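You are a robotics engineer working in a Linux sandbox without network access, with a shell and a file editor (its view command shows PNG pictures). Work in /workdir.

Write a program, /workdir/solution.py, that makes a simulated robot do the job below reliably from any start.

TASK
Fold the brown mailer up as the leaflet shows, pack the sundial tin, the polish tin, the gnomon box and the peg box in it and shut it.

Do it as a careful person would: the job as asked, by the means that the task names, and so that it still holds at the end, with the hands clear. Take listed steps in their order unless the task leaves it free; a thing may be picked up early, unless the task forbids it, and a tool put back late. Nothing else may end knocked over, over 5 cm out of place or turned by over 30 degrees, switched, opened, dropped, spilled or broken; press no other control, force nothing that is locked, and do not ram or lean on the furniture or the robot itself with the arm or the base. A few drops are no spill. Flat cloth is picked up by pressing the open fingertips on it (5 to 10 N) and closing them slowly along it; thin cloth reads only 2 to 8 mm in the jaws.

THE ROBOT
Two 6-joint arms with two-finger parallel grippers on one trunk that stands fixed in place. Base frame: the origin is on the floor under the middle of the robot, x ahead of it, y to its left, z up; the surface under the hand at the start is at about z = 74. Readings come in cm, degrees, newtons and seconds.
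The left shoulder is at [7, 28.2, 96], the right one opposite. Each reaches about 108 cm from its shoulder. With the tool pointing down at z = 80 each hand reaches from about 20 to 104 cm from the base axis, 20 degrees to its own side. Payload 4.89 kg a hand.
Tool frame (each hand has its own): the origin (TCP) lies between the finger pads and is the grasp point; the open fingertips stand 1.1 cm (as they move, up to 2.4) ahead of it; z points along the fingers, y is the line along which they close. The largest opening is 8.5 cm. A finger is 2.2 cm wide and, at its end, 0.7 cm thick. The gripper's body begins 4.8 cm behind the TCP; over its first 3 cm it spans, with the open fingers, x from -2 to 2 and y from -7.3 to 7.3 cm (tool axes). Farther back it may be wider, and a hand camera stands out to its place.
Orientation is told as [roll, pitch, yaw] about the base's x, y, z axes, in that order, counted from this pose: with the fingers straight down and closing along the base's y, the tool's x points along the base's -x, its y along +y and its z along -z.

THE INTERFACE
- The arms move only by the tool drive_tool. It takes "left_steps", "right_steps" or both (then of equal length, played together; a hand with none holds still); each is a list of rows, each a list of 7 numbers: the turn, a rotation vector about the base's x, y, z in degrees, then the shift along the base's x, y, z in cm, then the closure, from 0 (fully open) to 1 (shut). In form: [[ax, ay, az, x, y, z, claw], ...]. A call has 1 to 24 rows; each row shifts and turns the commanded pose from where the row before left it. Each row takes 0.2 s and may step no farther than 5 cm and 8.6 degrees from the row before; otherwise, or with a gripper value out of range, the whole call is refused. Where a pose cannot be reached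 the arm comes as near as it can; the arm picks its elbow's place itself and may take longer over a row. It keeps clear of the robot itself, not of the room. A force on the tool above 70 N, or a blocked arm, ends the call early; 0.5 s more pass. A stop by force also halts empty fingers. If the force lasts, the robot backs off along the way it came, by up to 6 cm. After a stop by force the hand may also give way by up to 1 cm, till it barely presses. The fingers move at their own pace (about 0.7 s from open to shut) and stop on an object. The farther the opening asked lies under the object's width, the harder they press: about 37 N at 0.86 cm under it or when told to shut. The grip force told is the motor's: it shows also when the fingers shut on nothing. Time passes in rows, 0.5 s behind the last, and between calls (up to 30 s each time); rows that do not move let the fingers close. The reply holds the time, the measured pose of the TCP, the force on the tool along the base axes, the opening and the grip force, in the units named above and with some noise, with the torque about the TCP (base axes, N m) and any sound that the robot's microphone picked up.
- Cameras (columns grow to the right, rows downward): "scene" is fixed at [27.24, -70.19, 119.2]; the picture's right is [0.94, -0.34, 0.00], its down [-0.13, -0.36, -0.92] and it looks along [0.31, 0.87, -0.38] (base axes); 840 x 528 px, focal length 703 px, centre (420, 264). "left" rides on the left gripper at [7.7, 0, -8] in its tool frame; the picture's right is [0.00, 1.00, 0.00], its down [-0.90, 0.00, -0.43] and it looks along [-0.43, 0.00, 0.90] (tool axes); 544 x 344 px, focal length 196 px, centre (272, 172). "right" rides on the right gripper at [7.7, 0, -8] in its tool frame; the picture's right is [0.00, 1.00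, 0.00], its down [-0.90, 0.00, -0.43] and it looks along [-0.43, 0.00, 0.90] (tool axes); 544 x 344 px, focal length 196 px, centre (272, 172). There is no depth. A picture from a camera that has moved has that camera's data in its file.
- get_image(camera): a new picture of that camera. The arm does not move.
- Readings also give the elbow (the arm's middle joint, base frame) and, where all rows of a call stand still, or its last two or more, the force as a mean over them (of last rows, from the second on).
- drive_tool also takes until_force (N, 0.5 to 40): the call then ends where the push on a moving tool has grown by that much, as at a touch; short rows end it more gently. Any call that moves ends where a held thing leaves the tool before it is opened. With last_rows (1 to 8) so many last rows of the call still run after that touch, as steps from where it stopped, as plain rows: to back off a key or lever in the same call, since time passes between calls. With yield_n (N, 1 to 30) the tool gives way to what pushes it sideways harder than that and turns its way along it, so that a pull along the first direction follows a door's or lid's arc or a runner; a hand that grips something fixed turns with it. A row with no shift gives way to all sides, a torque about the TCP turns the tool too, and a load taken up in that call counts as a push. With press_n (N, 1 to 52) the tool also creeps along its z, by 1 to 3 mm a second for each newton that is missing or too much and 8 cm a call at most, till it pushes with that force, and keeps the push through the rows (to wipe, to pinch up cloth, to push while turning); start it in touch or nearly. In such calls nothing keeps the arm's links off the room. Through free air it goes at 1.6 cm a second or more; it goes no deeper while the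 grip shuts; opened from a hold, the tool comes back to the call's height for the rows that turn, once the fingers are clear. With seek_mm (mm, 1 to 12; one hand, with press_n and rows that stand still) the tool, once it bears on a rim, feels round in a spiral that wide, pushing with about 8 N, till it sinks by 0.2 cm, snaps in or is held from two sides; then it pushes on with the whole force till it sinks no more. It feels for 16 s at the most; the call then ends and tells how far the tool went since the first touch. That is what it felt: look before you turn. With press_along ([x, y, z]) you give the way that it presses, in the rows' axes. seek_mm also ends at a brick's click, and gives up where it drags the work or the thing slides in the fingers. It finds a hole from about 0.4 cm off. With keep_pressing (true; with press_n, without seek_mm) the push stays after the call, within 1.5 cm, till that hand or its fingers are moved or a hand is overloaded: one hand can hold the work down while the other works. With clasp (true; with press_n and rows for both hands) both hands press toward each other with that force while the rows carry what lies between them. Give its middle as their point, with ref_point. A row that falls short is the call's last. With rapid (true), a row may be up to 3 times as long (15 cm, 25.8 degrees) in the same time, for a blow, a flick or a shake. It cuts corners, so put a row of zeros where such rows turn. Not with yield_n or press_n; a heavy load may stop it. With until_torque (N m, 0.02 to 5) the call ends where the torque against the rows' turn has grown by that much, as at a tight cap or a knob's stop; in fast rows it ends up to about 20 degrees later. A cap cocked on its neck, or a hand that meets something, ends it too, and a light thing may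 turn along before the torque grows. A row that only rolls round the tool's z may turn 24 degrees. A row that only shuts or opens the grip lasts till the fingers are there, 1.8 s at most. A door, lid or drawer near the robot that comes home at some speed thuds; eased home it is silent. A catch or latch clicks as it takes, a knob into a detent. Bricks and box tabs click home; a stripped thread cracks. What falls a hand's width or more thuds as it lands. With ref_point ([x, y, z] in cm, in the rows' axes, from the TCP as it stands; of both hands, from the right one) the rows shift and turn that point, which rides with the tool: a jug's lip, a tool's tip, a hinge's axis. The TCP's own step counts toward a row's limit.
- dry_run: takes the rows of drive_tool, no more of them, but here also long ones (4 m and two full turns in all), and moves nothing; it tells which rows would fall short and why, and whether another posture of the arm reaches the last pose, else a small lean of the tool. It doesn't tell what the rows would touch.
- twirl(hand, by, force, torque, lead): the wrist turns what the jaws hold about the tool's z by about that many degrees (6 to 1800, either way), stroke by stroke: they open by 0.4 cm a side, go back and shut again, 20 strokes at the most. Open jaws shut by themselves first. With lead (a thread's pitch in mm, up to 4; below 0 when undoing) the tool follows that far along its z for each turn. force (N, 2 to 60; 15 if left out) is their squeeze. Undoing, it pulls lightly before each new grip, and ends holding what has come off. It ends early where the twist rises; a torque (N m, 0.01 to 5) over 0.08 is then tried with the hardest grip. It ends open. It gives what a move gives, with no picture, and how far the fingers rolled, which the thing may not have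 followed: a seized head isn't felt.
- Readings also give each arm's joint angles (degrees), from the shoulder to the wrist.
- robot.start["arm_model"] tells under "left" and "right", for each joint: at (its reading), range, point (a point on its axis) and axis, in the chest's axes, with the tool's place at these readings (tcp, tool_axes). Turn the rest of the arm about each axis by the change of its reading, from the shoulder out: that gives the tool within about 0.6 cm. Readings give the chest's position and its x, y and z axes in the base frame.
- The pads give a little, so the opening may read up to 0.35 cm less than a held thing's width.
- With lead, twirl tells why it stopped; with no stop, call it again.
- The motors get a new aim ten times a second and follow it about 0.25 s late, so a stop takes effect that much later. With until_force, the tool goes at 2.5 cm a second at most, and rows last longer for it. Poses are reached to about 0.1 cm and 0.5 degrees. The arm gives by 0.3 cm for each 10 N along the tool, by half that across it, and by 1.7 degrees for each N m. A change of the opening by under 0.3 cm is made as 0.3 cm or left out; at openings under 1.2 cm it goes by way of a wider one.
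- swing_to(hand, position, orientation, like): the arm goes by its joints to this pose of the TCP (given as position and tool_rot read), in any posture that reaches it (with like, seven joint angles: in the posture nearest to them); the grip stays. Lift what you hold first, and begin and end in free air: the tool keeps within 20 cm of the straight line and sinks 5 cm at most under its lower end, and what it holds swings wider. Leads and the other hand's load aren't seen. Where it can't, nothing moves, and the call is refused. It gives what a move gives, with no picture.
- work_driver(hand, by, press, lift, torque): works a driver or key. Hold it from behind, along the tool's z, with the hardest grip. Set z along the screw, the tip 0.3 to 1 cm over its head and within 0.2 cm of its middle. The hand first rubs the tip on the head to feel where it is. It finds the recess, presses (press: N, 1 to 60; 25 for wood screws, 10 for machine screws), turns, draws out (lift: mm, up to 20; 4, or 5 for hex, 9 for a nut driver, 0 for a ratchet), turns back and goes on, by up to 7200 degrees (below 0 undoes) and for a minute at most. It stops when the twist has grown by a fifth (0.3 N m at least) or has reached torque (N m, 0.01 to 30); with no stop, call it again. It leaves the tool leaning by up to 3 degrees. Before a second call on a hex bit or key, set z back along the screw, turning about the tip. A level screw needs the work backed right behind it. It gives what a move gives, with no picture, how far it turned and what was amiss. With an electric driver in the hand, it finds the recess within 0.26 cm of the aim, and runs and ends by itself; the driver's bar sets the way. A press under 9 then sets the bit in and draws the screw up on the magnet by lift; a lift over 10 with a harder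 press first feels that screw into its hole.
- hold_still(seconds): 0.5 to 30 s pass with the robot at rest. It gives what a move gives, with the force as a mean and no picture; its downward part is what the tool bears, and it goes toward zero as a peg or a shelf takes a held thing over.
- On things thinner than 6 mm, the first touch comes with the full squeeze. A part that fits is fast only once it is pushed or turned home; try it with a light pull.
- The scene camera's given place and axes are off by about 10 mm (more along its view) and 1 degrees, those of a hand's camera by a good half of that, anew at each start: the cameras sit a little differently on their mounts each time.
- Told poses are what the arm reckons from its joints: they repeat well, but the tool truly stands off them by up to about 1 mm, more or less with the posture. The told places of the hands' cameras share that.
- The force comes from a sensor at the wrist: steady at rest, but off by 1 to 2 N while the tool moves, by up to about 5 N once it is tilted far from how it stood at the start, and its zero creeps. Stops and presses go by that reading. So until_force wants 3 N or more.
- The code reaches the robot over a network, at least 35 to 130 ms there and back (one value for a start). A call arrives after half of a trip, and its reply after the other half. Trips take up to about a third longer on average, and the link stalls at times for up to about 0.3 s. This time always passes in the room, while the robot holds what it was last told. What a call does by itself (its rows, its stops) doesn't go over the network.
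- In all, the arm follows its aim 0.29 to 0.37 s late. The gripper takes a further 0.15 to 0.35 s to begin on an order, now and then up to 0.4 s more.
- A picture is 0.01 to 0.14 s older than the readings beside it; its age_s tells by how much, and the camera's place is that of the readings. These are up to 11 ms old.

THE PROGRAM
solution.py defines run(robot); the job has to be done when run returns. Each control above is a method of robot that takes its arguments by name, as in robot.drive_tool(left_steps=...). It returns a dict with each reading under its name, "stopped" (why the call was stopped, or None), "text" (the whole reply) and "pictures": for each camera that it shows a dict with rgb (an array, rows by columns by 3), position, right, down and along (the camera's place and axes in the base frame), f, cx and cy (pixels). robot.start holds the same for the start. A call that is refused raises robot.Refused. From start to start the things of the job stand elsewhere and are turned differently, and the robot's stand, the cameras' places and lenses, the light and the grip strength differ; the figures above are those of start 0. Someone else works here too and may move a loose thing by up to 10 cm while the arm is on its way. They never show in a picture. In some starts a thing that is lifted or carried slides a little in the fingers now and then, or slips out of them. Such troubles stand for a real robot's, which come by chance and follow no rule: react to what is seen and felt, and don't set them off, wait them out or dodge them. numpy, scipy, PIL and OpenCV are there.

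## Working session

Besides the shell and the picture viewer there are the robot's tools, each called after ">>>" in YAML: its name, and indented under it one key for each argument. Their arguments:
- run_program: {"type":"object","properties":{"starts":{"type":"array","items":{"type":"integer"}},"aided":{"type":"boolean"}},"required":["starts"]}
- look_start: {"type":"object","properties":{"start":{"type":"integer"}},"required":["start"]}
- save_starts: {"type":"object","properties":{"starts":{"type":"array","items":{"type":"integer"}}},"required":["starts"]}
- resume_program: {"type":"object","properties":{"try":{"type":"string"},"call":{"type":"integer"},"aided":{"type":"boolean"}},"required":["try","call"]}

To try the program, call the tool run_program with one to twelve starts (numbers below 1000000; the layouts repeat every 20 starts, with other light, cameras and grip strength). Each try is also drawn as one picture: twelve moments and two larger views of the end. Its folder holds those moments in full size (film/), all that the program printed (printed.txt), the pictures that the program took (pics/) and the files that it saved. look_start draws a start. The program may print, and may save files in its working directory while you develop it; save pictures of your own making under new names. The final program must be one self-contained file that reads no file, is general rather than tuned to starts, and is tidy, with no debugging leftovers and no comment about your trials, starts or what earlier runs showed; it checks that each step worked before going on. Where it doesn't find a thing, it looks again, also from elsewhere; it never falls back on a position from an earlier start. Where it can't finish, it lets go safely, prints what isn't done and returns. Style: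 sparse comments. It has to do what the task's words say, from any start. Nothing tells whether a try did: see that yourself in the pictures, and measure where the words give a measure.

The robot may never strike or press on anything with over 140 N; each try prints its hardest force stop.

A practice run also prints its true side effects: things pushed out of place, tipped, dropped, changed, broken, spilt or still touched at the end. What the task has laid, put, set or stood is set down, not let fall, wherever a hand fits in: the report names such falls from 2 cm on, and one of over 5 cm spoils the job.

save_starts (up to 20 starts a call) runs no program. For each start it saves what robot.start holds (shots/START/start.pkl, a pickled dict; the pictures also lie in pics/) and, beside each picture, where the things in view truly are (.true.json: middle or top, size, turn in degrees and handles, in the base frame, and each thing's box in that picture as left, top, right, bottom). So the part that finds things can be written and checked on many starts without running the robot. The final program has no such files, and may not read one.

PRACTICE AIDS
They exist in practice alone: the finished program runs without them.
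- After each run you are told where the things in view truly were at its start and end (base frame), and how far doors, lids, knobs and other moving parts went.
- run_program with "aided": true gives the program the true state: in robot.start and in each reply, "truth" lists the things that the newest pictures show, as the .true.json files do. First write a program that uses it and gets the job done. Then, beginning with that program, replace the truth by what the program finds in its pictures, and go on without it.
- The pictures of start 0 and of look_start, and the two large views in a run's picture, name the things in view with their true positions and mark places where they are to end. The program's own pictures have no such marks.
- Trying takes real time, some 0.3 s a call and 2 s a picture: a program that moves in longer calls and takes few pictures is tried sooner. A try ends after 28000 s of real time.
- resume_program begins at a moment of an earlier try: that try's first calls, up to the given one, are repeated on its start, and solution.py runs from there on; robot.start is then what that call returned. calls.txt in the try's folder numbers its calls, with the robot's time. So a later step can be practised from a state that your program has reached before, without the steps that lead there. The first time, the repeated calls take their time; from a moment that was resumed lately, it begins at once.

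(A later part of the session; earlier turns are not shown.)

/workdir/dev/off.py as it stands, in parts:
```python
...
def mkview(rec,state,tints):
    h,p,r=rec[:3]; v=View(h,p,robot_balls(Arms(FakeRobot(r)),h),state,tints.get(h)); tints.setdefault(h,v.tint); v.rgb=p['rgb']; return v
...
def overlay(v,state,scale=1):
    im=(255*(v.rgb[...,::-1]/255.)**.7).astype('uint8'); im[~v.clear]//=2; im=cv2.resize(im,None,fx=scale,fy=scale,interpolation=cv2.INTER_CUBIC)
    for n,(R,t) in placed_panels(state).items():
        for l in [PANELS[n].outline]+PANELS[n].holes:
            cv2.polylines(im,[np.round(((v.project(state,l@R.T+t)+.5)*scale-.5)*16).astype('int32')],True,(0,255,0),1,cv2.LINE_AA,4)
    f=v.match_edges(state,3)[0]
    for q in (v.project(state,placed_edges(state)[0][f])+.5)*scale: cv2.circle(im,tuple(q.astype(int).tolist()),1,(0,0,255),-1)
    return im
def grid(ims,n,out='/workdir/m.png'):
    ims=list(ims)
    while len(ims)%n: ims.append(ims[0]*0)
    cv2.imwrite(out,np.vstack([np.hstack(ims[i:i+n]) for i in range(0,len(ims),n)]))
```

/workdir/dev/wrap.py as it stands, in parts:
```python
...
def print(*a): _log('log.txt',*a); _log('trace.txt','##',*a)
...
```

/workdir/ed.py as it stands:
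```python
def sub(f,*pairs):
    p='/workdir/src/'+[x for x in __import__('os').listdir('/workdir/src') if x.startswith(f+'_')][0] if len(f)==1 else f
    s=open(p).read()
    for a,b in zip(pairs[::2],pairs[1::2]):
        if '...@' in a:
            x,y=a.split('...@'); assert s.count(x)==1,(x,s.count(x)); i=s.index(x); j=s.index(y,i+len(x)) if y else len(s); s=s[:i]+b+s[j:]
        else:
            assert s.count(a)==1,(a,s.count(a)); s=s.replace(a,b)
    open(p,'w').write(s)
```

View /workdir/runs/041_start4/film.png

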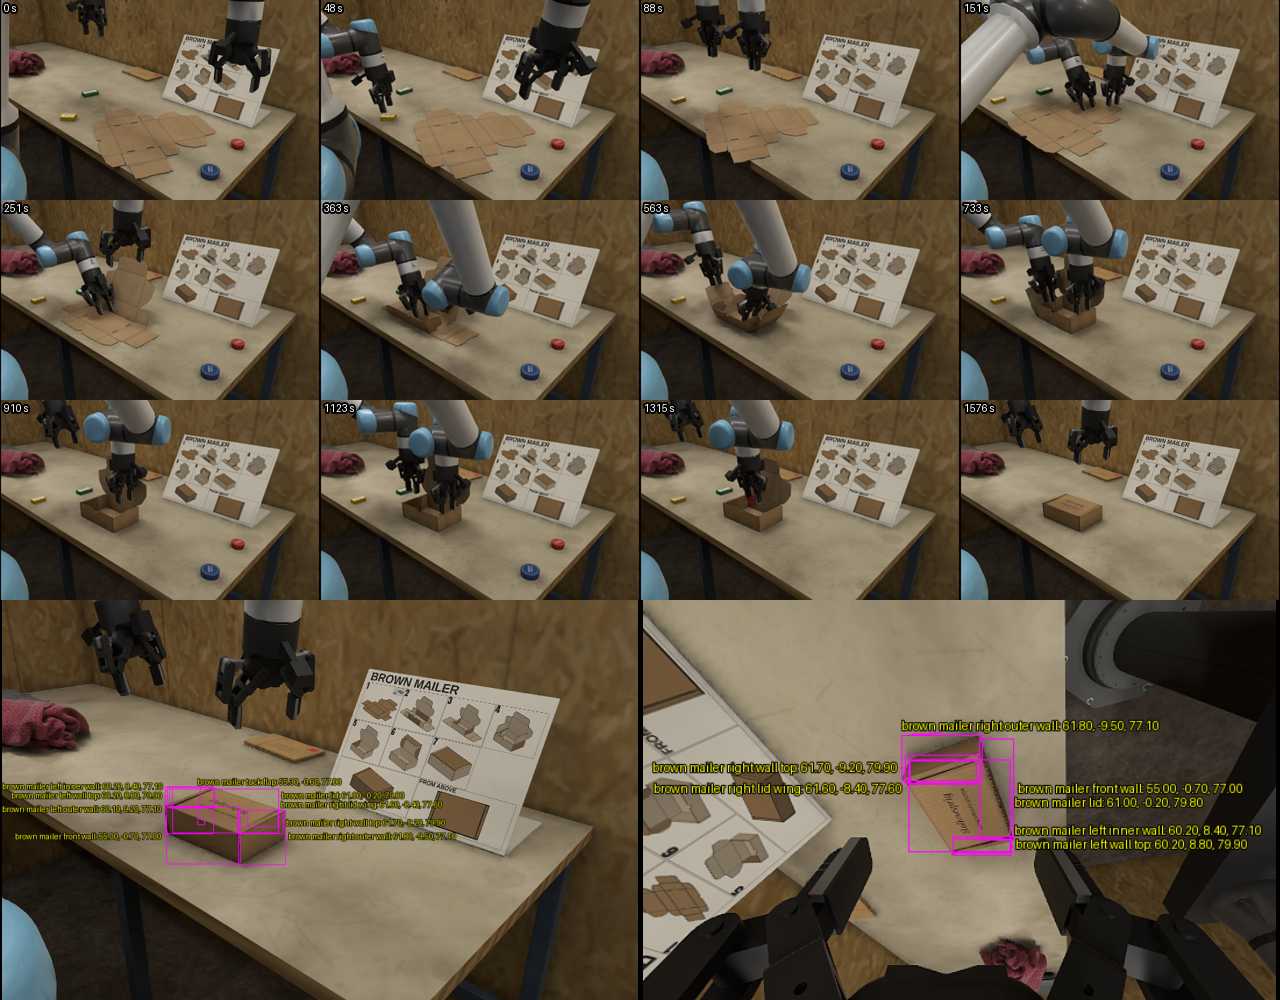

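```bash
cd /workdir; ./G 041_start2 trace | awk '$1>=716 && $1<=795' | grep -v '##' | cut -c1-140 | sed -n '2,4p;15,30p'; echo;  ./G 041_start4 trace | awk '($1>=575 && $1<=657)' | grep -v '##' | cut -c1-140 | sed -n '2,4p;17,28p'; echo; ./G 041_start13 trace | awk '($1>=670 && $1<=728)' | grep -v '##' | cut -c1-140 | sed -n '2,4p;17,28p'; echo; ./G 041_start4 trace | awk '($1>=1222 && $1<=1278)' | cut -c1-160 | sed 's/ |l[^|]*|/ |/'
```

```text
718 c313 draw_ears_together |l[-9.58 -0.05 6.23] F[0 -1 4] g7.6 
725 c314 draw_ears_together |l[-8.92 -0. 5.04] F[0 -1 7] g2.79 lbe=92 lfe=90 front=88 back=87 
726 c315 draw_ears_together |l[-8.93 0.02 4.86] F[-1 -1 7] g2.2 lw=-2 back=89 lid=-4 
755 c326 roll_over |r[7.86 -1.11 1.35] F[-1 0 2] g3.6 
756 c327 roll_over |r[8.34 -1.12 1.23] F[-2 0 1] g2.56 ri=87 
758 c328 roll_over |r[8.59 -1.1 1.17] F[-2 0 0] g2.08 ri=92 
759 c329 roll_over |r[8.75 -1.04 1.18] F[-5 1 0] g1.6 G4 rs=73 ri=99 
760 c330 roll_over |r[9.02 -1.09 1.19] F[-4 1 0] g1.08 G3 ro=90 rs=70 ri=109 
762 c331 lock_side |l[-8.97 -0.02 4.77] F[-1 -1 3] g2.16 
764 c332 lock_side |r[9.06 -1.08 1.21] F[-2 1 0] g2.0 ri=104 
766 c333 lock_side |r[9.11 -1.12 1.18] F[2 0 0] g0.92 G5 ri=110 
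768 c334 lock_side |r[9.07 -1.12 1.19] F[-2 0 0] g1.6 rs=68 ri=107 
771 c335 lock_side |r[9.1 -1.13 1.17] F[1 0 0] g0.92 G2 ri=111 
773 c336 lock_side |r[8.99 -1.07 1.19] F[-2 0 0] g1.64 ri=106 
774 c337 lock_side |r[8.8 -1.15 1.24] F[-1 1 1] g3.56 ro=88 rs=66 ri=95 
776 c338 lock_side |r[8.78 -1.16 9.22] F[0 0 0] g3.56 lbe=90 rfe=87 lfe=87 rs=44 ri=65 
780 c339 approach |r[9.2 0.06 10.04] F[0 0 0] g4.04 rbe=86 
782 c340 approach |r[9.19 0.03 6.78] F[0 0 1] g4.04 ro=51 rs=46 ri=69 
785 c341 hold |r[9.08 0.09 6.15] F[2 -5 26] g4.24 G7 rfe=92 rs=38 ri=83 rbe=93 

579 c256 draw_ears_together |l[-9.62 -0.02 6.24] F[0 -1 2] g7.39 
590 c257 draw_ears_together |l[-9.05 -0.04 5.21] F[0 0 5] g2.96 lfe=87 back=82 front=84 lbe=89 
592 c258 draw_ears_together |l[-9.07 -0.05 4.99] F[0 -1 6] g2.43 
623 c271 roll_over |r[8.64 -1.07 1.25] F[2 -1 3] g2.03 G4 ri=86 rs=82 
626 c272 roll_over |r[8.79 -1.07 1.18] F[0 0 0] g1.57 ri=109 rs=70 lfe=90 stopped in row 3 (right hand): the held thing left the tool; the c
626 c273 roll_over |l[-8.97 0.04 4.52] F[0 -1 10] g2.56 |r[8.71 -1. 1.08] F[0 0 0] g1.57 
628 c274 roll_over |r[8.87 -1.03 1.08] F[-2 0 0] g1.09 
629 c275 lock_side |l[-9. 0.06 4.61] F[0 0 3] g2.43 
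631 c276 lock_side |r[8.94 -0.99 1.11] F[-1 0 0] g2.0 ri=100 rs=72 
633 c277 lock_side |r[9.04 -0.99 1.12] F[2 0 0] g0.91 G9 ri=110 rs=70 
635 c278 lock_side |r[9.04 -0.99 1.12] F[0 1 0] g1.57 
637 c279 lock_side |r[9.06 -1. 1.12] F[1 0 2] g0.91 G18 
639 c280 lock_side |r[9. -1.02 1.11] F[-2 1 0] g1.63 ri=104 
640 c281 lock_side |r[8.71 -1. 1.07] F[-1 0 0] g3.55 ri=89 rs=72 ro=88 
642 c282 lock_side |r[8.76 -1.05 9.08] F[0 0 0] g3.55 ri=62 rs=55 rfe=88 

675 c300 draw_ears_together |l[-9.6 -0.06 6.16] F[0 0 2] g7.52 
682 c301 draw_ears_together |l[-8.95 -0.1 5.03] F[1 0 5] g2.68 lfe=89 front=85 back=85 lbe=89 
684 c302 draw_ears_together |l[-8.97 -0.09 4.87] F[0 0 6] g2.28 front=87 back=87 
714 c315 roll_over |r[8.46 -1.04 1.23] F[-3 0 1] g2.2 G8 rs=86 ri=79 
716 c316 roll_over |r[8.84 -1.06 1.22] F[0 0 2] g1.68 G5 rs=74 ri=97 
718 c317 roll_over |r[9.04 -1.08 1.22] F[2 0 3] g1.04 rs=70 ri=109 
720 c318 lock_side |l[-9.02 -0.07 4.78] F[0 0 4] g2.24 
722 c319 lock_side |r[9.02 -1.09 1.23] F[0 0 0] g2.0 rs=78 ri=101 
724 c320 lock_side |r[9.04 -1.1 1.21] F[1 0 0] g0.96 G3 
726 c321 lock_side |r[9.04 -1.1 1.23] F[0 0 1] g1.6 rs=80 ri=99 
727 c322 lock_side |r[9.05 -0.99 1.23] F[0 0 0] g0.96 G2 heard: click, click

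1223 c571 views_from |r[44.62 -5.86 9.83] F[-1 0 0] g8.5 
1223 sight sundial tin 1 (([57.09, -45.02, 74.02]), 0.12) (err, ([0.09, -0.02, 0.02]), -41)
1225 c573 approach |r[44.61 -5.73 4.47] F[-1 -1 0] g7.44 
1227 c574 approach |r[44.61 -5.73 1.25] F[-1 -1 0] g7.44 
1229 c575 pick |r[44.62 -5.54 0.74] F[-1 0 0] g5.2 G18 
1231 c576 pick |r[44.61 -5.56 4.28] F[-2 -1 -1] g5.2 G19 
1232 c577 carry |r[38.94 -1.95 4.39] F[-1 -1 -1] g4.8 stopped in row 6 (right hand): the held thing left the tool; the comma
1237 c578 carry |r[2.51 2.64 8.81] F[-2 -1 0] g4.8 
1237 ## Packing the sundial tin: the sundial tin slipped out.
1240 c579 back_off |r[2.43 0. 23.03] F[-2 -1 0] g4.8 
1240 sight sundial tin 0 None None
1243 c580 views_from |r[17.16 -2.77 34.68] F[-1 0 -1] g8.5 
1246 c583 views_from |r[24.96 10.43 34.58] F[-2 0 0] g8.5 
1246 sight sundial tin 4 (([59.26, -44.44, 74.02]), 0.25) (err, ([-0.04, -0.14, 0.02]), 11)
1248 c586 pick |l[-30.26 -2.42 26.01] F[1 0 0] g8.5 
1251 c587 pick |r[44.09 -3.55 24.89] F[-2 0 0] g8.5 
1253 c588 views_from |r[44.03 -3.52 9.87] F[-1 -1 0] g8.5 
1253 sight sundial tin 1 (([59.36, -44.42, 74.02]), 0.13) (err, ([0.06, -0.12, 0.02]), 10)
1254 c590 approach |r[44.25 -3.49 4.47] F[-2 0 1] g7.39 
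1256 c591 approach |r[44.27 -3.44 1.29] F[-2 -1 0] g7.39 
1259 c592 pick |r[44.29 -3.25 0.77] F[-1 -1 0] g5.15 G21 
1261 c593 pick |r[44.29 -3.24 4.23] F[-1 -1 -2] g5.15 G22 
1267 c594 carry |r[4.32 2. 9.] F[-1 -1 -1] g5.15 G21 
1268 c595 carry |r[2.62 2.63 8.94] F[-1 -1 -1] g5.15 G22 
1268 sight sundial tin 1 (([62.52, -2.64, 83.25]), 0.3) (err, ([-0.88, 0.06, 1.05]), 5)
1269 c597 approach |r[2.57 3.46 8.95] F[-1 -1 -1] g5.15 G21 
1272 c598 approach |r[2.53 3.5 2.42] F[-2 -1 -1] g5.15 G21 
1276 c599 set_down |r[2.52 3.5 1.09] F[-2 0 1] g5.15 G22 stopped in row 14 (right hand): the force on the tool changed by as mu
1277 c600 set_down |r[2.52 3.44 1.26] F[-2 0 1] g6.05 
1277 ## set sundial tin [63.37 -2.54 74.32] [64.2, -2.6, 75.2]
1278 c601 nudge |r[2.52 3.46 3.74] F[-2 0 -1] g6.05 
```

```bash
cd /workdir && cat >> dev/off.py <<'E'
def load(run,n):
    h,p,r,s,tints,T=pickle.load(open(glob.glob(f'/workdir/runs/{run}')[0]+f'/v{n:03d}.pkl','rb')); return mkview((h,p,r),s,tints),s,T
def nm(n): return n[13:].replace(' wall top',' strip').replace(' wall','').replace(' lid wing',' wing').replace(' flap','')
def truestate(s,T):
    m=T['brown mailer']; return {**s,**{nm(n):x['now'] for n,x in T.items() if 'now' in x},'x':m['centre'][0],'y':m['centre'][1]}
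E
cat > dev/q.py <<'E'
exec(open('dev/off.py').read())
ims=[]
for n in(678,679,708):
    v,s,T=load('041_start4',n); s=truestate(s,T); ims.append(overlay(v,s,2)[150:494,272:816])
for n in(596,621,645):
    try: v,s,T=load('041_start4',n)
    except Exception as e: print(e); continue
    ims.append((255*(v.rgb[...,::-1]/255.)**.7).astype('uint8'))
grid(ims,3)
E
python3 dev/q.py; ls runs/041_start4/v6*; ./G 041_start4 trace | grep -A1 carry | grep sight; ./G | grep -B3 -A2 -e missed -e "has moved" | cut -c1-150
```

```text
runs/041_start4/v609.pkl
runs/041_start4/v610.pkl
runs/041_start4/v614.pkl
runs/041_start4/v621.pkl
runs/041_start4/v634.pkl
runs/041_start4/v635.pkl
runs/041_start4/v639.pkl
runs/041_start4/v645.pkl
runs/041_start4/v658.pkl
runs/041_start4/v659.pkl
runs/041_start4/v663.pkl
runs/041_start4/v669.pkl
runs/041_start4/v676.pkl
runs/041_start4/v677.pkl
runs/041_start4/v681.pkl
runs/041_start4/v691.pkl
runs/041_start4/v692.pkl
runs/041_start4/v696.pkl
31 sight gnomon box 1 (([69.29, 29.68, 77.47]), 0.15) (err, ([0.19, 0.08, 0.02]), 1)
57 sight peg box 1 (([48.76, 35. , 78.31]), 0.26) (err, ([-0.34, 0.2 , 0.86]), 5)
1268 sight sundial tin 1 (([62.52, -2.64, 83.25]), 0.3) (err, ([-0.88, 0.06, 1.05]), 5)
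1314 sight polish tin 1 None None
1358 sight gnomon box 1 (([61.52, 3.26, 82.28]), 0.26) (err, ([0.32, 0.36, 0.23]), 8)
1402 sight peg box 1 None None
14 look c15 [0.95, 0.92] (66.8,-7.6,79.9) err(-0.04,0.10,-0.1) 
14 z73.98 edge 48.0 right -46.0 depth 95.2
14 STEP 1 c15 turn the mailer to the robot
34 Putting the gnomon box aside: the fingers missed the gnomon box.
71 set gnomon box [54.4 31.6 73.98] [54.4, 31.5, 74.8]
97 look c56 [0.87, 0.97] (63.3,-9.2,29.7) err(-0.05,0.02,0.7) 
--
41 set sundial tin [48.8 -40.4 74.01] [49.4, -40.4, 74.9]
70 set gnomon box [67.2 29.6 74.01] [67.2, 29.6, 74.8]
97 set peg box [38.4 28.8 74.01] [38.6, 29.0, 74.8]
110 Sliding the mailer: the mailer has moved.
116 look c69 [0.33, 0.93] (49.6,-10.7,138.2) err(0.01,-0.07,0.2) 
140 look c80 [0.43, 0.96] (55.5,1.1,138.2) err(0.02,-0.10,0.2) Traceback (most recent call last):
  File "/workdir/dev/q.py", line 4, in <module>
    v,s,T=load('041_start4',n); s=truestate(s,T); ims.append(overlay(v,s,2)[150:494,272:816])
          ~~~~^^^^^^^^^^^^^^^^
  File "<string>", line 27, in load
FileNotFoundError: [Errno 2] No such file or directory: '/workdir/runs/041_start4/v678.pkl'
```

View /workdir/m.png

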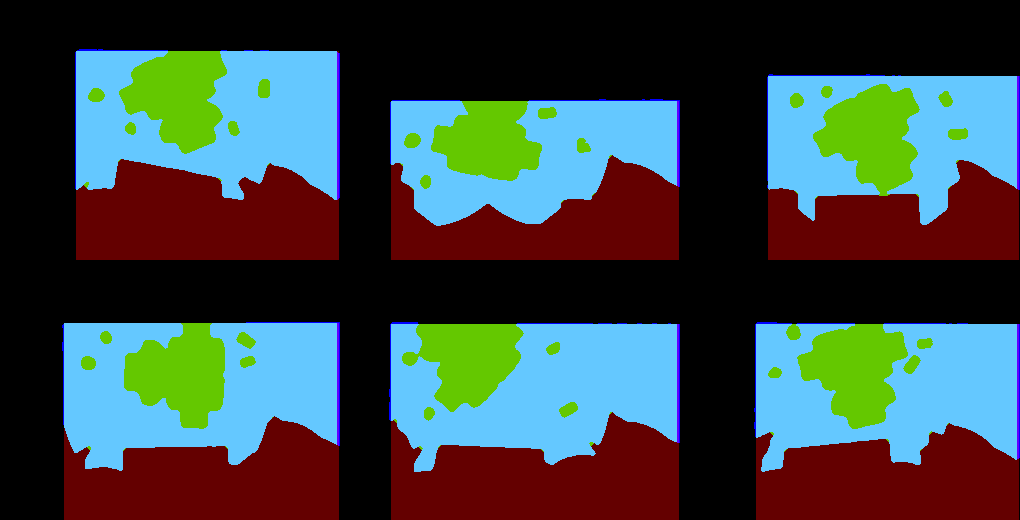

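```bash
cd /workdir && wc -l src/*.py && cat B G ed.py
```

```text
  174 src/a_motion.py
  101 src/b_model.py
  203 src/c_view.py
  108 src/d_table.py
  111 src/e_eyes.py
  353 src/f_fold.py
  254 src/g_job.py
 1304 total
#!/usr/bin/env python3
# ./B [last] [rundir step]  -> dev solution ; ./B final -> plain solution
import sys,glob,base64,zlib,pickle
s=''.join(open(f).read() for f in sorted(glob.glob('/workdir/src/*.py'))); a=sys.argv[1:]
if a[:1]!=['final']:
    r=None
    if len(a)>1:
        b=open(glob.glob(f'/workdir/runs/{a[1]}')[0]+f'/step{a[2]}.pkl','rb').read(); r=base64.b64encode(zlib.compress(b)); print('resume at call',pickle.loads(b)[1])
    s+=open('/workdir/dev/wrap.py').read()+f"\nLAST={a[0] if a else 99}\nRESUME={r!r}\n"
    import os
    if os.path.exists('/workdir/dev/extra.py'): s+=open('/workdir/dev/extra.py').read()
compile(s,'s','exec'); open('/workdir/solution.py','w').write(s)
#!/bin/bash
# ./G [glob] [file] : logs of the last batch
n=$(ls /workdir/runs | tail -1 | cut -c1-3)
for d in /workdir/runs/${1:-${n}_*}; do echo "== $(basename $d)"; cat $d/${2:-log}.txt | sed 's/  */ /g; s/\[ /[/g; s/ \]/]/g; s/array//g' | tr -d "'"; done
def sub(f,*pairs):
    p='/workdir/src/'+[x for x in __import__('os').listdir('/workdir/src') if x.startswith(f+'_')][0] if len(f)==1 else f
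    s=open(p).read()
    for a,b in zip(pairs[::2],pairs[1::2]):
        if '...@' in a:
            x,y=a.split('...@'); assert s.count(x)==1,(x,s.count(x)); i=s.index(x); j=s.index(y,i+len(x)) if y else len(s); s=s[:i]+b+s[j:]
        else:
            assert s.count(a)==1,(a,s.count(a)); s=s.replace(a,b)
    open(p,'w').write(s)
```

```bash
cd /workdir && cat src/a_motion.py src/b_model.py src/c_view.py
```

```text
"""Fold the brown mailer, pack the two tins and the two boxes in it, and shut it.

Lengths are in cm and angles in degrees. The mailer's own frame has its origin on the
table under the middle of its floor, x to its right and y toward its lid.
"""
import re
from collections import namedtuple
from contextlib import suppress
from functools import partial

import cv2
import numpy as np
from scipy import ndimage
from scipy.optimize import least_squares
from scipy.spatial.transform import Rotation

HANDS = ("left", "right")
SIDE = {"left": -1, "right": 1}
OTHER = {"left": "right", "right": "left"}
EX, EY, EZ = np.eye(3)
OPEN = 8.5
TABLE_GUESS = 74.0

Pose = namedtuple("Pose", "p R gap")


class Trouble(Exception):
    """A step did not work."""


class Blocked(Trouble):
    """A move was stopped by force or fell short."""


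def vec(*v):
    return np.array(v, float)


def unit(v):
    return np.asarray(v, float) / np.linalg.norm(v)


def cs(angle):
    return np.cos(np.radians(angle)), np.sin(np.radians(angle))


def wrap(angle, period=360):
    return (angle + period / 2) % period - period / 2


def turn(rotvec):
    return cv2.Rodrigues(np.radians(np.asarray(rotvec, float)))[0]


def turn_between(a, b):
    return Rotation.from_matrix(b @ a.T).as_rotvec(degrees=True)


def frame(z, x):
    """Axes with the given z, and with x as near as can be to the given one."""
    z = unit(z)
    y = unit(np.cross(z, x))
    return np.c_[np.cross(y, z), y, z]


def tip_length(gap):
    """How far the fingertips stand ahead of the TCP; they swing on 5.7 cm links."""
    return np.sqrt(5.715 ** 2 - (gap / 2 - 0.6) ** 2) - 3.35


def tip_pose(point, R, gap, dx=0.0, dy=0.0):
    """The pose that puts the place (dx, dy) of the fingertips' plane at a point."""
    return Pose(point - R @ vec(dx, dy, tip_length(gap)), R, gap)


def shifted(pose, by):
    return pose._replace(p=pose.p + by)


class Arms:
    """Drives both hands through absolute poses."""

    def __init__(self, robot):
        self.robot = robot
        self.reply = robot.start
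        self.aim = {h: self.measured(h) for h in HANDS}
        self.goal = dict(self.aim)
        self.clicks = 0

    def measured(self, hand):
        rpy = Rotation.from_euler("xyz", self.reply[hand + "_tool_rot"], degrees=True)
        return Pose(vec(*self.reply[hand + "_position"]), rpy.as_matrix() * [-1, 1, -1],
                    min(self.reply[hand + "_finger_gap"], OPEN))

    def force(self, hand):
        return vec(*self.reply[hand + "_force"])

    def lag(self, hand):
        """How far the hand is held back from where it was sent."""
        return self.measured(hand).p - self.aim[hand].p

    def wait(self, seconds):
        self.reply = self.robot.hold_still(seconds=seconds)

    def settle(self, hand):
        """In free air, take up any drift between the sent and the measured pose."""
        aim, now, lag = self.aim[hand], self.measured(hand), self.lag(hand)
        turned = np.linalg.norm(turn_between(aim.R, now.R)) > 1
        if turned or abs(lag).max() > 0.13:
            self.aim[hand] = Pose(aim.p + lag * (abs(lag) > 0.13), now.R if turned else aim.R, aim.gap)

    def rows_through(self, ways, step, swing):
        rows, here = [], dict(self.goal)
        for i in range(max(map(len, ways.values()))):
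            there = {**here, **{h: way[min(i, len(way) - 1)] for h, way in ways.items()}}
            turns = {h: turn_between(here[h].R, there[h].R) for h in HANDS}
            shifts = {h: there[h].p - here[h].p for h in HANDS}
            count = max(max(np.linalg.norm(turns[h]) / swing, np.linalg.norm(shifts[h]) / step) for h in HANDS)
            count = max(1, int(np.ceil(count)))
            for part in np.arange(1, count + 1) / count:
                rows.append({h: Pose(here[h].p + part * shifts[h], turn(part * turns[h]) @ here[h].R,
                                     there[h].gap) for h in HANDS})
            here = there
        return rows

    def send(self, rows, hands, options):
        steps = {h + "_steps": [] for h in hands}
        for row in rows:
            for h in hands:
                closure = np.clip(1 - row[h].gap / OPEN, 0, 1)
                numbers = np.r_[turn_between(self.aim[h].R, row[h].R), row[h].p - self.aim[h].p, closure]
                steps[h + "_steps"].append(numbers.tolist())
                self.aim[h] = self.goal[h] = row[h]
        self.reply = self.robot.drive_tool(**steps, **options)
        self.clicks += self.reply["text"].count("click")

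    def move(self, ways, step=3.5, swing=7.5, **options):
        """Move hands together through poses; tells whether until_force ended it early."""
        ways = {h: [way] if isinstance(way, Pose) else way for h, way in ways.items()}
        rows = self.rows_through(ways, step, swing)
        for _ in range(len(rows) + 8):
            if not rows:
                return False
            # A stop slackens both hands, so one that was pressing is sent to its goal again.
            hands = [h for h in HANDS if h in ways or self.aim[h] is not self.goal[h]]
            chunk = rows[:24]
            self.send(chunk, hands, options)
            why = self.reply["stopped"]
            if not why and "short by" not in self.reply["text"]:
                rows = rows[24:]
                continue
            for h in HANDS:
                self.aim[h] = self.measured(h)._replace(gap=self.aim[h].gap)
            if why and "left the tool" in why:
                row = re.search(r"row (\d+)", why)
                rest = rows[min(int(row[1]) if row else 24, len(chunk)) - 1:]
                self.goal = dict(self.aim)
                ways = {h: [rest[0][h]] for h in HANDS}
                rows = self.rows_through(ways, max(step, 1.5), swing) + rest[1:]
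                continue
            self.goal.update({h: self.aim[h] for h in ways})
            if why and "until_force" in options and "limit" not in why:
                return True
            raise Blocked(why or "a pose was out of reach")
        raise Blocked("the move kept stopping")

    def go(self, hand, way, step=3.5, **options):
        return self.move({hand: way}, step, **options)

    def rise(self, hand, by):
        self.go(hand, shifted(self.goal[hand], by * EZ), 1.5)
        self.settle(hand)


CARD = 0.3
HALF_DEPTH, HALF_WIDTH = 5.89, 9.32
WALL, STRIP, INNER = 5.81, 0.68, 5.65
EAR_X, WING_X = 9.0, 8.25
LID, TUCK = 11.46, 5.1
RIM = WALL + CARD
PIVOT = vec(0, 5.3, 0)

Panel = namedtuple("Panel", "parent hinge axis outline holes")


def cut_panels():
    """The flat blank. Each outline begins with the two ends of its crease."""
    panels = {}

    def add(name, parent, outline, holes=()):
        points = np.c_[outline, np.zeros(len(outline))]
        axis = unit(points[1] - points[0])
        axis *= np.sign(np.cross(axis, points.mean(0) - points[0])[2])
        panels[name] = Panel(parent, points[0], axis, points, [np.c_[h, np.zeros(len(h))] for h in holes])

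    def mirrored(half, flip):
        half = np.array(half, float)
        return np.r_[half[:1] * flip, half, half[:0:-1] * flip]

    d, w = HALF_DEPTH, HALF_WIDTH
    rim, far, top = d + WALL, d + WALL + LID, w + WALL
    slot = np.array([(8.42, 1.9), (8.86, 1.9), (8.86, 4.35), (8.42, 4.35)])
    ear = np.array([(0, 0.25), (0, 5.55), (2.75, 5.55), (5.56, 4.1), (5.56, 0.25)]) + (EAR_X, d)
    wing = np.array([(0, 0.1), (0, 10.75), (4.88, 8.97), (4.88, 4.8), (4.05, 2.95), (2.5, 1.25)]) + (WING_X, rim)
    tuck = np.array([(7.8, 0), (7.8, 3.0), (7.5, 4.0), (6.8, 4.75), (5.7, TUCK)]) + (0, far)
    inner = np.array([(0, 5.55), (INNER, 5.3), (INNER, 4.1), (5.93, 4), (5.93, 2.1), (INNER, 2)]) + (top + STRIP, 0)
    add("floor", None, mirrored([(w, -d), (w, d)], (-1, 1)), [slot * (k, j) for k in (-1, 1) for j in (-1, 1)])
    add("front", "floor", mirrored([(EAR_X, -d), (EAR_X, -rim), (1.2, -rim), (0.6, 1.05 - rim)], (-1, 1)))
    add("back", "floor", mirrored([(EAR_X, d), (EAR_X, rim)], (-1, 1)))
    add("lid", "back", mirrored([(WING_X, rim), (WING_X, far)], (-1, 1)))
    add("tuck", "lid", mirrored(tuck, (-1, 1)))
    for side, k in SIDE.items():
        add(side + " front ear", "front", ear * (k, -1))
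        add(side + " back ear", "back", ear * (k, 1))
        add(side + " wing", "lid", wing * (k, 1))
        add(side + " outer", "floor", mirrored([(w, 6.04), (top, 6.04)], (1, -1)) * (k, 1))
        add(side + " strip", side + " outer", mirrored([(top, 5.55), (top + STRIP, 5.55)], (1, -1)) * (k, 1))
        add(side + " inner", side + " strip", mirrored(inner, (1, -1)) * (k, 1))
    return panels


def edge_samples(panel, spacing=0.6):
    """Points along a panel's edges, with the edges' directions and outward normals."""
    points, along, outward = [], [], []
    for loop, sense in [(panel.outline, 1)] + [(hole, -1) for hole in panel.holes]:
        following = np.roll(loop, -1, 0)
        sense *= np.sign(np.cross(loop, following)[:, 2].sum())
        for a, b in zip(loop, following):
            count = int(np.linalg.norm(b - a) / spacing)
            for part in (np.arange(count) + 1) / (count + 1):
                points.append(a + part * (b - a))
                along.append(unit(b - a))
                outward.append(sense * np.cross(along[-1], EZ))
    return np.array(points), np.array(along), np.array(outward)


PANELS = cut_panels()
EDGES = {name: edge_samples(panel) for name, panel in PANELS.items()}


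def to_base(state, point):
    return vec(state["x"], state["y"], state["z"]) + np.asarray(point, float) @ turn(state["yaw"] * EZ).T


def to_mailer(state, point):
    return (point - to_base(state, (0, 0, 0))) @ turn(state["yaw"] * EZ)


def slid(state, shift, angle):
    """The state after the mailer is turned about its pivot and shifted."""
    turned = {**state, "yaw": state["yaw"] + angle}
    shift = shift + to_base(state, PIVOT) - to_base(turned, PIVOT)
    return {**turned, "x": state["x"] + shift[0], "y": state["y"] + shift[1]}


def placed_panels(state):
    """Turn and shift that take each flat panel to where it stands in the base frame."""
    placed = {"floor": (turn(state["yaw"] * EZ), to_base(state, CARD / 2 * EZ))}
    for name, panel in PANELS.items():
        if panel.parent:
            R, t = placed[panel.parent]
            fold = turn(state[name] * panel.axis)
            placed[name] = R @ fold, t + R @ (panel.hinge - fold @ panel.hinge)
    return placed


def placed_edges(state):
    """All edge samples in the base frame: points, directions, outward normals, face normals."""
    parts = []
    for name, (R, t) in placed_panels(state).items():
        points, along, outward = EDGES[name]
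        parts.append(np.stack([points @ R.T + t, along @ R.T, outward @ R.T, np.tile(R[:, 2], (len(points), 1))]))
    return np.concatenate(parts, 1)


CARD_WARMTH = 0.12
MOUNT = {"dx": 0.7, "dy": 0.7, "dz": 1.0, "rx": 1.0, "ry": 1.0, "rz": 1.0}
MAP_CELL = 0.4
MAP_X, MAP_Y = np.meshgrid(np.arange(8, 112, MAP_CELL), np.arange(-66, 70, MAP_CELL), indexing="ij")


def map_cells(points):
    """Column and row on the table map."""
    points = np.asarray(points)
    return np.stack([points[..., 1] - MAP_Y[0, 0], points[..., 0] - MAP_X[0, 0]], -1) / MAP_CELL


def fill(mask, corners, value=1):
    cv2.fillPoly(mask, [np.round(np.clip(corners, -2e4, 2e4) * 16).astype(np.int32)], value, shift=4)


def robot_balls(arms, hand):
    """Balls (centre, radius) that cover what this hand's camera can see of the robot."""
    balls = []
    for h in HANDS:
        p, R, gap = arms.measured(h)
        tip, pad = tip_length(gap), gap / 2
        local = [(0, k * y, z, r) for k in (-1, 1) for y, z, r in (
            (pad + 0.4, tip - 0.7, 1.6), (pad + 0.6, tip - 2.3, 1.7), (pad + 1.2, tip - 4.2, 2.3),
            (pad / 2 + 3.4, -4.8, 2.6), (4.6, -6.5, 2.6), (1.5, -6.5, 3.0))]
        if h != hand:
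            local += [(7.5, 0, -10, 4), (0, 0, -11, 6.5), (0, 0, -18, 6.5), (0, 0, -27, 12)]
            wrist, elbow = p - 27 * R[:, 2], vec(*arms.reply[h + "_elbow"])
            balls += [(wrist + part * (elbow - wrist), 13) for part in (0.25, 0.5, 0.75, 1)]
        balls += [(p + R @ ball[:3], ball[3]) for ball in local]
    return balls


class View:
    """One hand camera picture, with its colours taken relative to the bare table's."""

    def __init__(self, hand, picture, balls, state, tint=None):
        self.hand = hand
        self.position = vec(*picture["position"])
        self.axes = np.c_[picture["right"], picture["down"], picture["along"]]
        self.f, self.centre = picture["f"], vec(picture["cx"], picture["cy"]) - 0.5
        rgb = cv2.GaussianBlur(np.asarray(picture["rgb"], np.float32), (0, 0), 0.8) + 4
        self.light = rgb.mean(2)
        self.shape = self.light.shape
        eye, rays = self.rays(state)
        self.clear = np.ones(self.shape, bool)
        for centre, radius in balls:
            reach = np.linalg.norm(centre - eye)
            if reach > radius:
                self.clear &= rays @ (centre - eye) < np.sqrt(reach ** 2 - radius ** 2)
        self.light /= np.percentile(self.light, 85)
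        colour = np.log(rgb[..., :2] / rgb[..., 1:])
        self.tint = self.table_tint(colour) if tint is None else tint
        self.warm, self.yellow = np.moveaxis(colour - self.tint, 2, 0).astype(np.float32)
        self.card = np.clip(self.warm / CARD_WARMTH, 0, 1) * (self.warm < 0.4) * (abs(self.yellow - self.warm) < 0.16)

    def table_tint(self, colour):
        """The commonest bright colour that is not the card's."""
        bright = colour[self.clear & (self.light > 0.65)]
        bright = bright[bright[:, 0] < np.percentile(bright[:, 0], 25) + CARD_WARMTH / 2]
        return np.median(bright, 0)

    def camera(self, state):
        m = [state[self.hand + " " + key] for key in MOUNT]
        return self.position + self.axes @ m[:3], self.axes @ turn(m[3:])

    def rays(self, state):
        eye, axes = self.camera(state)
        rows, columns = np.indices(self.shape)
        rays = np.dstack([columns - self.centre[0], rows - self.centre[1], np.full(self.shape, self.f)]) @ axes.T
        return eye, rays / np.linalg.norm(rays, axis=2, keepdims=True)

    def project(self, state, points):
        eye, axes = self.camera(state)
        seen = (points - eye) @ axes
        return self.centre + self.f * seen[..., :2] / np.maximum(seen[..., 2:], 0.5)

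    def on_level(self, state, pixel, height):
        eye, axes = self.camera(state)
        ray = axes @ np.r_[pixel - self.centre, self.f]
        return eye + ray * (state["z"] + height - eye[2]) / min(ray[2], -1)

    @staticmethod
    def sample(image, pixels):
        return ndimage.map_coordinates(np.asarray(image, np.float32), [pixels[..., 1], pixels[..., 0]], order=1)

    def on_map(self, state, images, height=0.0):
        """The images as seen from straight above, if all they show lay at that height."""
        pixels = self.project(state, np.dstack([MAP_X, MAP_Y, np.full(MAP_X.shape, state["z"] + height)]))
        pixels = np.clip(pixels, -9, 9999).astype(np.float32)
        return [cv2.remap(np.asarray(image, np.float32), pixels, None, cv2.INTER_LINEAR) for image in images]

    def silhouette(self, state):
        mask = np.zeros(self.shape, np.uint8)
        for name, (R, t) in placed_panels(state).items():
            fill(mask, self.project(state, PANELS[name].outline @ R.T + t))
            for hole in PANELS[name].holes:
                fill(mask, self.project(state, hole @ R.T + t), 0)
        return mask

    def evidence(self):
        """Per pixel, from -1 (surely not card) to 1 (surely card)."""
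        return (2 * self.card - 1) * self.clear * np.clip(self.light * 2.5 - 0.5, 0, 1)

    def match_edges(self, state, reach):
        """Find the card's outline within reach pixels of where the state puts it."""
        points, along, outward, normals = placed_edges(state)
        pixels = self.project(state, points)
        tangent = self.project(state, points + 0.05 * along) - pixels
        across = tangent[:, ::-1] * (1, -1) / (np.linalg.norm(tangent, axis=1, keepdims=True) + 1e-9)

        def shift(by):
            return np.sum((self.project(state, points + 0.05 * by) - pixels) * across, 1, keepdims=True)

        across *= np.sign(shift(outward))
        facing = np.sign(np.sum((self.camera(state)[0] - points) * normals, 1, keepdims=True))
        lift = CARD / 4 * (facing + np.sign(shift(normals)))
        pixels = self.project(state, points + lift * normals)
        offsets = np.arange(-reach - 2, reach + 2.1, 0.5)
        line = pixels[:, None] + offsets[:, None] * across[:, None]
        model = self.sample(self.silhouette(state), line)
        usable = (model[:, offsets > 1.6].max(1) < 0.5) & (model[:, offsets < -1.6].min(1) > 0.5)
        usable &= self.sample(self.clear, line).min(1) > 0.99
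        usable &= self.sample(self.light, line[:, -4:]).min(1) > 0.45
        warm = self.sample(self.warm, line)
        inside, outside = warm[:, :4].mean(1), warm[:, -4:].mean(1)
        found = usable & (inside - outside > 0.06) & (abs(inside - 0.17) < 0.1) & (abs(outside - 0.01) < 0.08)
        share = (warm[found, 4:-4] - outside[found, None]) / (inside - outside)[found, None]
        offset = (np.clip(share, -0.1, 1.1).mean(1) - 0.5) * (2 * reach + 0.5)
        edge = np.sum(pixels[found] * across[found], 1) + offset
        return found, lift[found], across[found], edge, usable.sum()


Fit = namedtuple("Fit", "state share doubt")


def fit_outline(state, views, spread, reaches=(9, 6, 4, 3, 3)):
    """Adjust the values named in spread, each expected within its spread, to the card's outline."""
    keys, sigma = list(spread), vec(*spread.values())
    start = vec(*(state[key] for key in keys))
    values = start.copy()

    def state_at(numbers):
        return {**state, **dict(zip(keys, numbers))}

    def misses(numbers):
        trial = state_at(numbers)
        points, _, _, normals = placed_edges(trial)
        return np.concatenate([np.sum(view.project(trial, points[found] + lift * normals[found]) * across, 1) - edge
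                               for view, (found, lift, across, edge, _) in zip(views, matches)])

    for reach in reaches:
        matches = [view.match_edges(state_at(values), reach) for view in views]
        miss = misses(values)
        slope = np.stack([(misses(values + nudge) - miss) / 0.01 for nudge in 0.01 * np.eye(len(keys))], 1)
        change = np.zeros(len(keys))
        for scale in (reach / 2, reach / 4, reach / 6):
            weight = 1 / (1 + ((miss + slope @ change) / scale) ** 2) ** 2
            stiffness = slope.T @ (slope * weight[:, None]) + np.diag(sigma ** -2)
            change = -np.linalg.solve(stiffness, slope.T @ (weight * miss) + (values - start) / sigma ** 2)
        values += change
    share = np.sum(abs(miss + slope @ change) < 1.2) / max(sum(match[-1] for match in matches), 30)
    return Fit(state_at(values), share, dict(zip(keys, np.sqrt(np.diag(np.linalg.inv(stiffness))))))


def search_place(state, views, yaws):
    """Coarse search for the mailer, folded as in the state, over the whole table."""
    evidence = [np.fft.rfft2(view.on_map(state, [view.evidence()], CARD)[0]) for view in views]
    best = (-np.inf, state)
    for yaw in yaws:
        trial = {**state, "yaw": yaw}
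        score = np.fft.irfft2(sum(seen * np.fft.rfft2(view.on_map(state, [view.silhouette(trial)], CARD)[0]).conj()
                                  for view, seen in zip(views, evidence)), MAP_X.shape)
        dx, dy = MAP_CELL * wrap(vec(*np.unravel_index(score.argmax(), score.shape)), vec(*score.shape))
        if score.max() > best[0]:
            best = score.max(), {**trial, "x": state["x"] + dx, "y": state["y"] + dy}
    return best[1]


def search_folds(states, views, names):
    """Of the states, the one that covers the card best, with the named folds tried at other angles too."""
    evidence = [view.evidence() for view in views]

    def cover(trial):
        return sum(seen[view.silhouette(trial) > 0].sum() for view, seen in zip(views, evidence))

    def tuned(state):
        for name in names:
            angles = [state[name] + by for by in range(-96, 97, 6) if -20 <= state[name] + by <= 105]
            best = max(angles, key=lambda angle: cover({**state, name: angle}) - 2 * abs(angle - state[name]))
            state = {**state, name: best}
        return state

    return max(enumerate(map(tuned, states)), key=lambda ranked: cover(ranked[1]) - 60 * ranked[0])[1]


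def first_state():
    state = {"x": 52.0, "y": 0.0, "z": TABLE_GUESS, "yaw": 0.0}
    state.update({name: 0.0 for name in PANELS})
    state.update({hand + " " + key: 0.0 for hand in HANDS for key in MOUNT})
    return state
```

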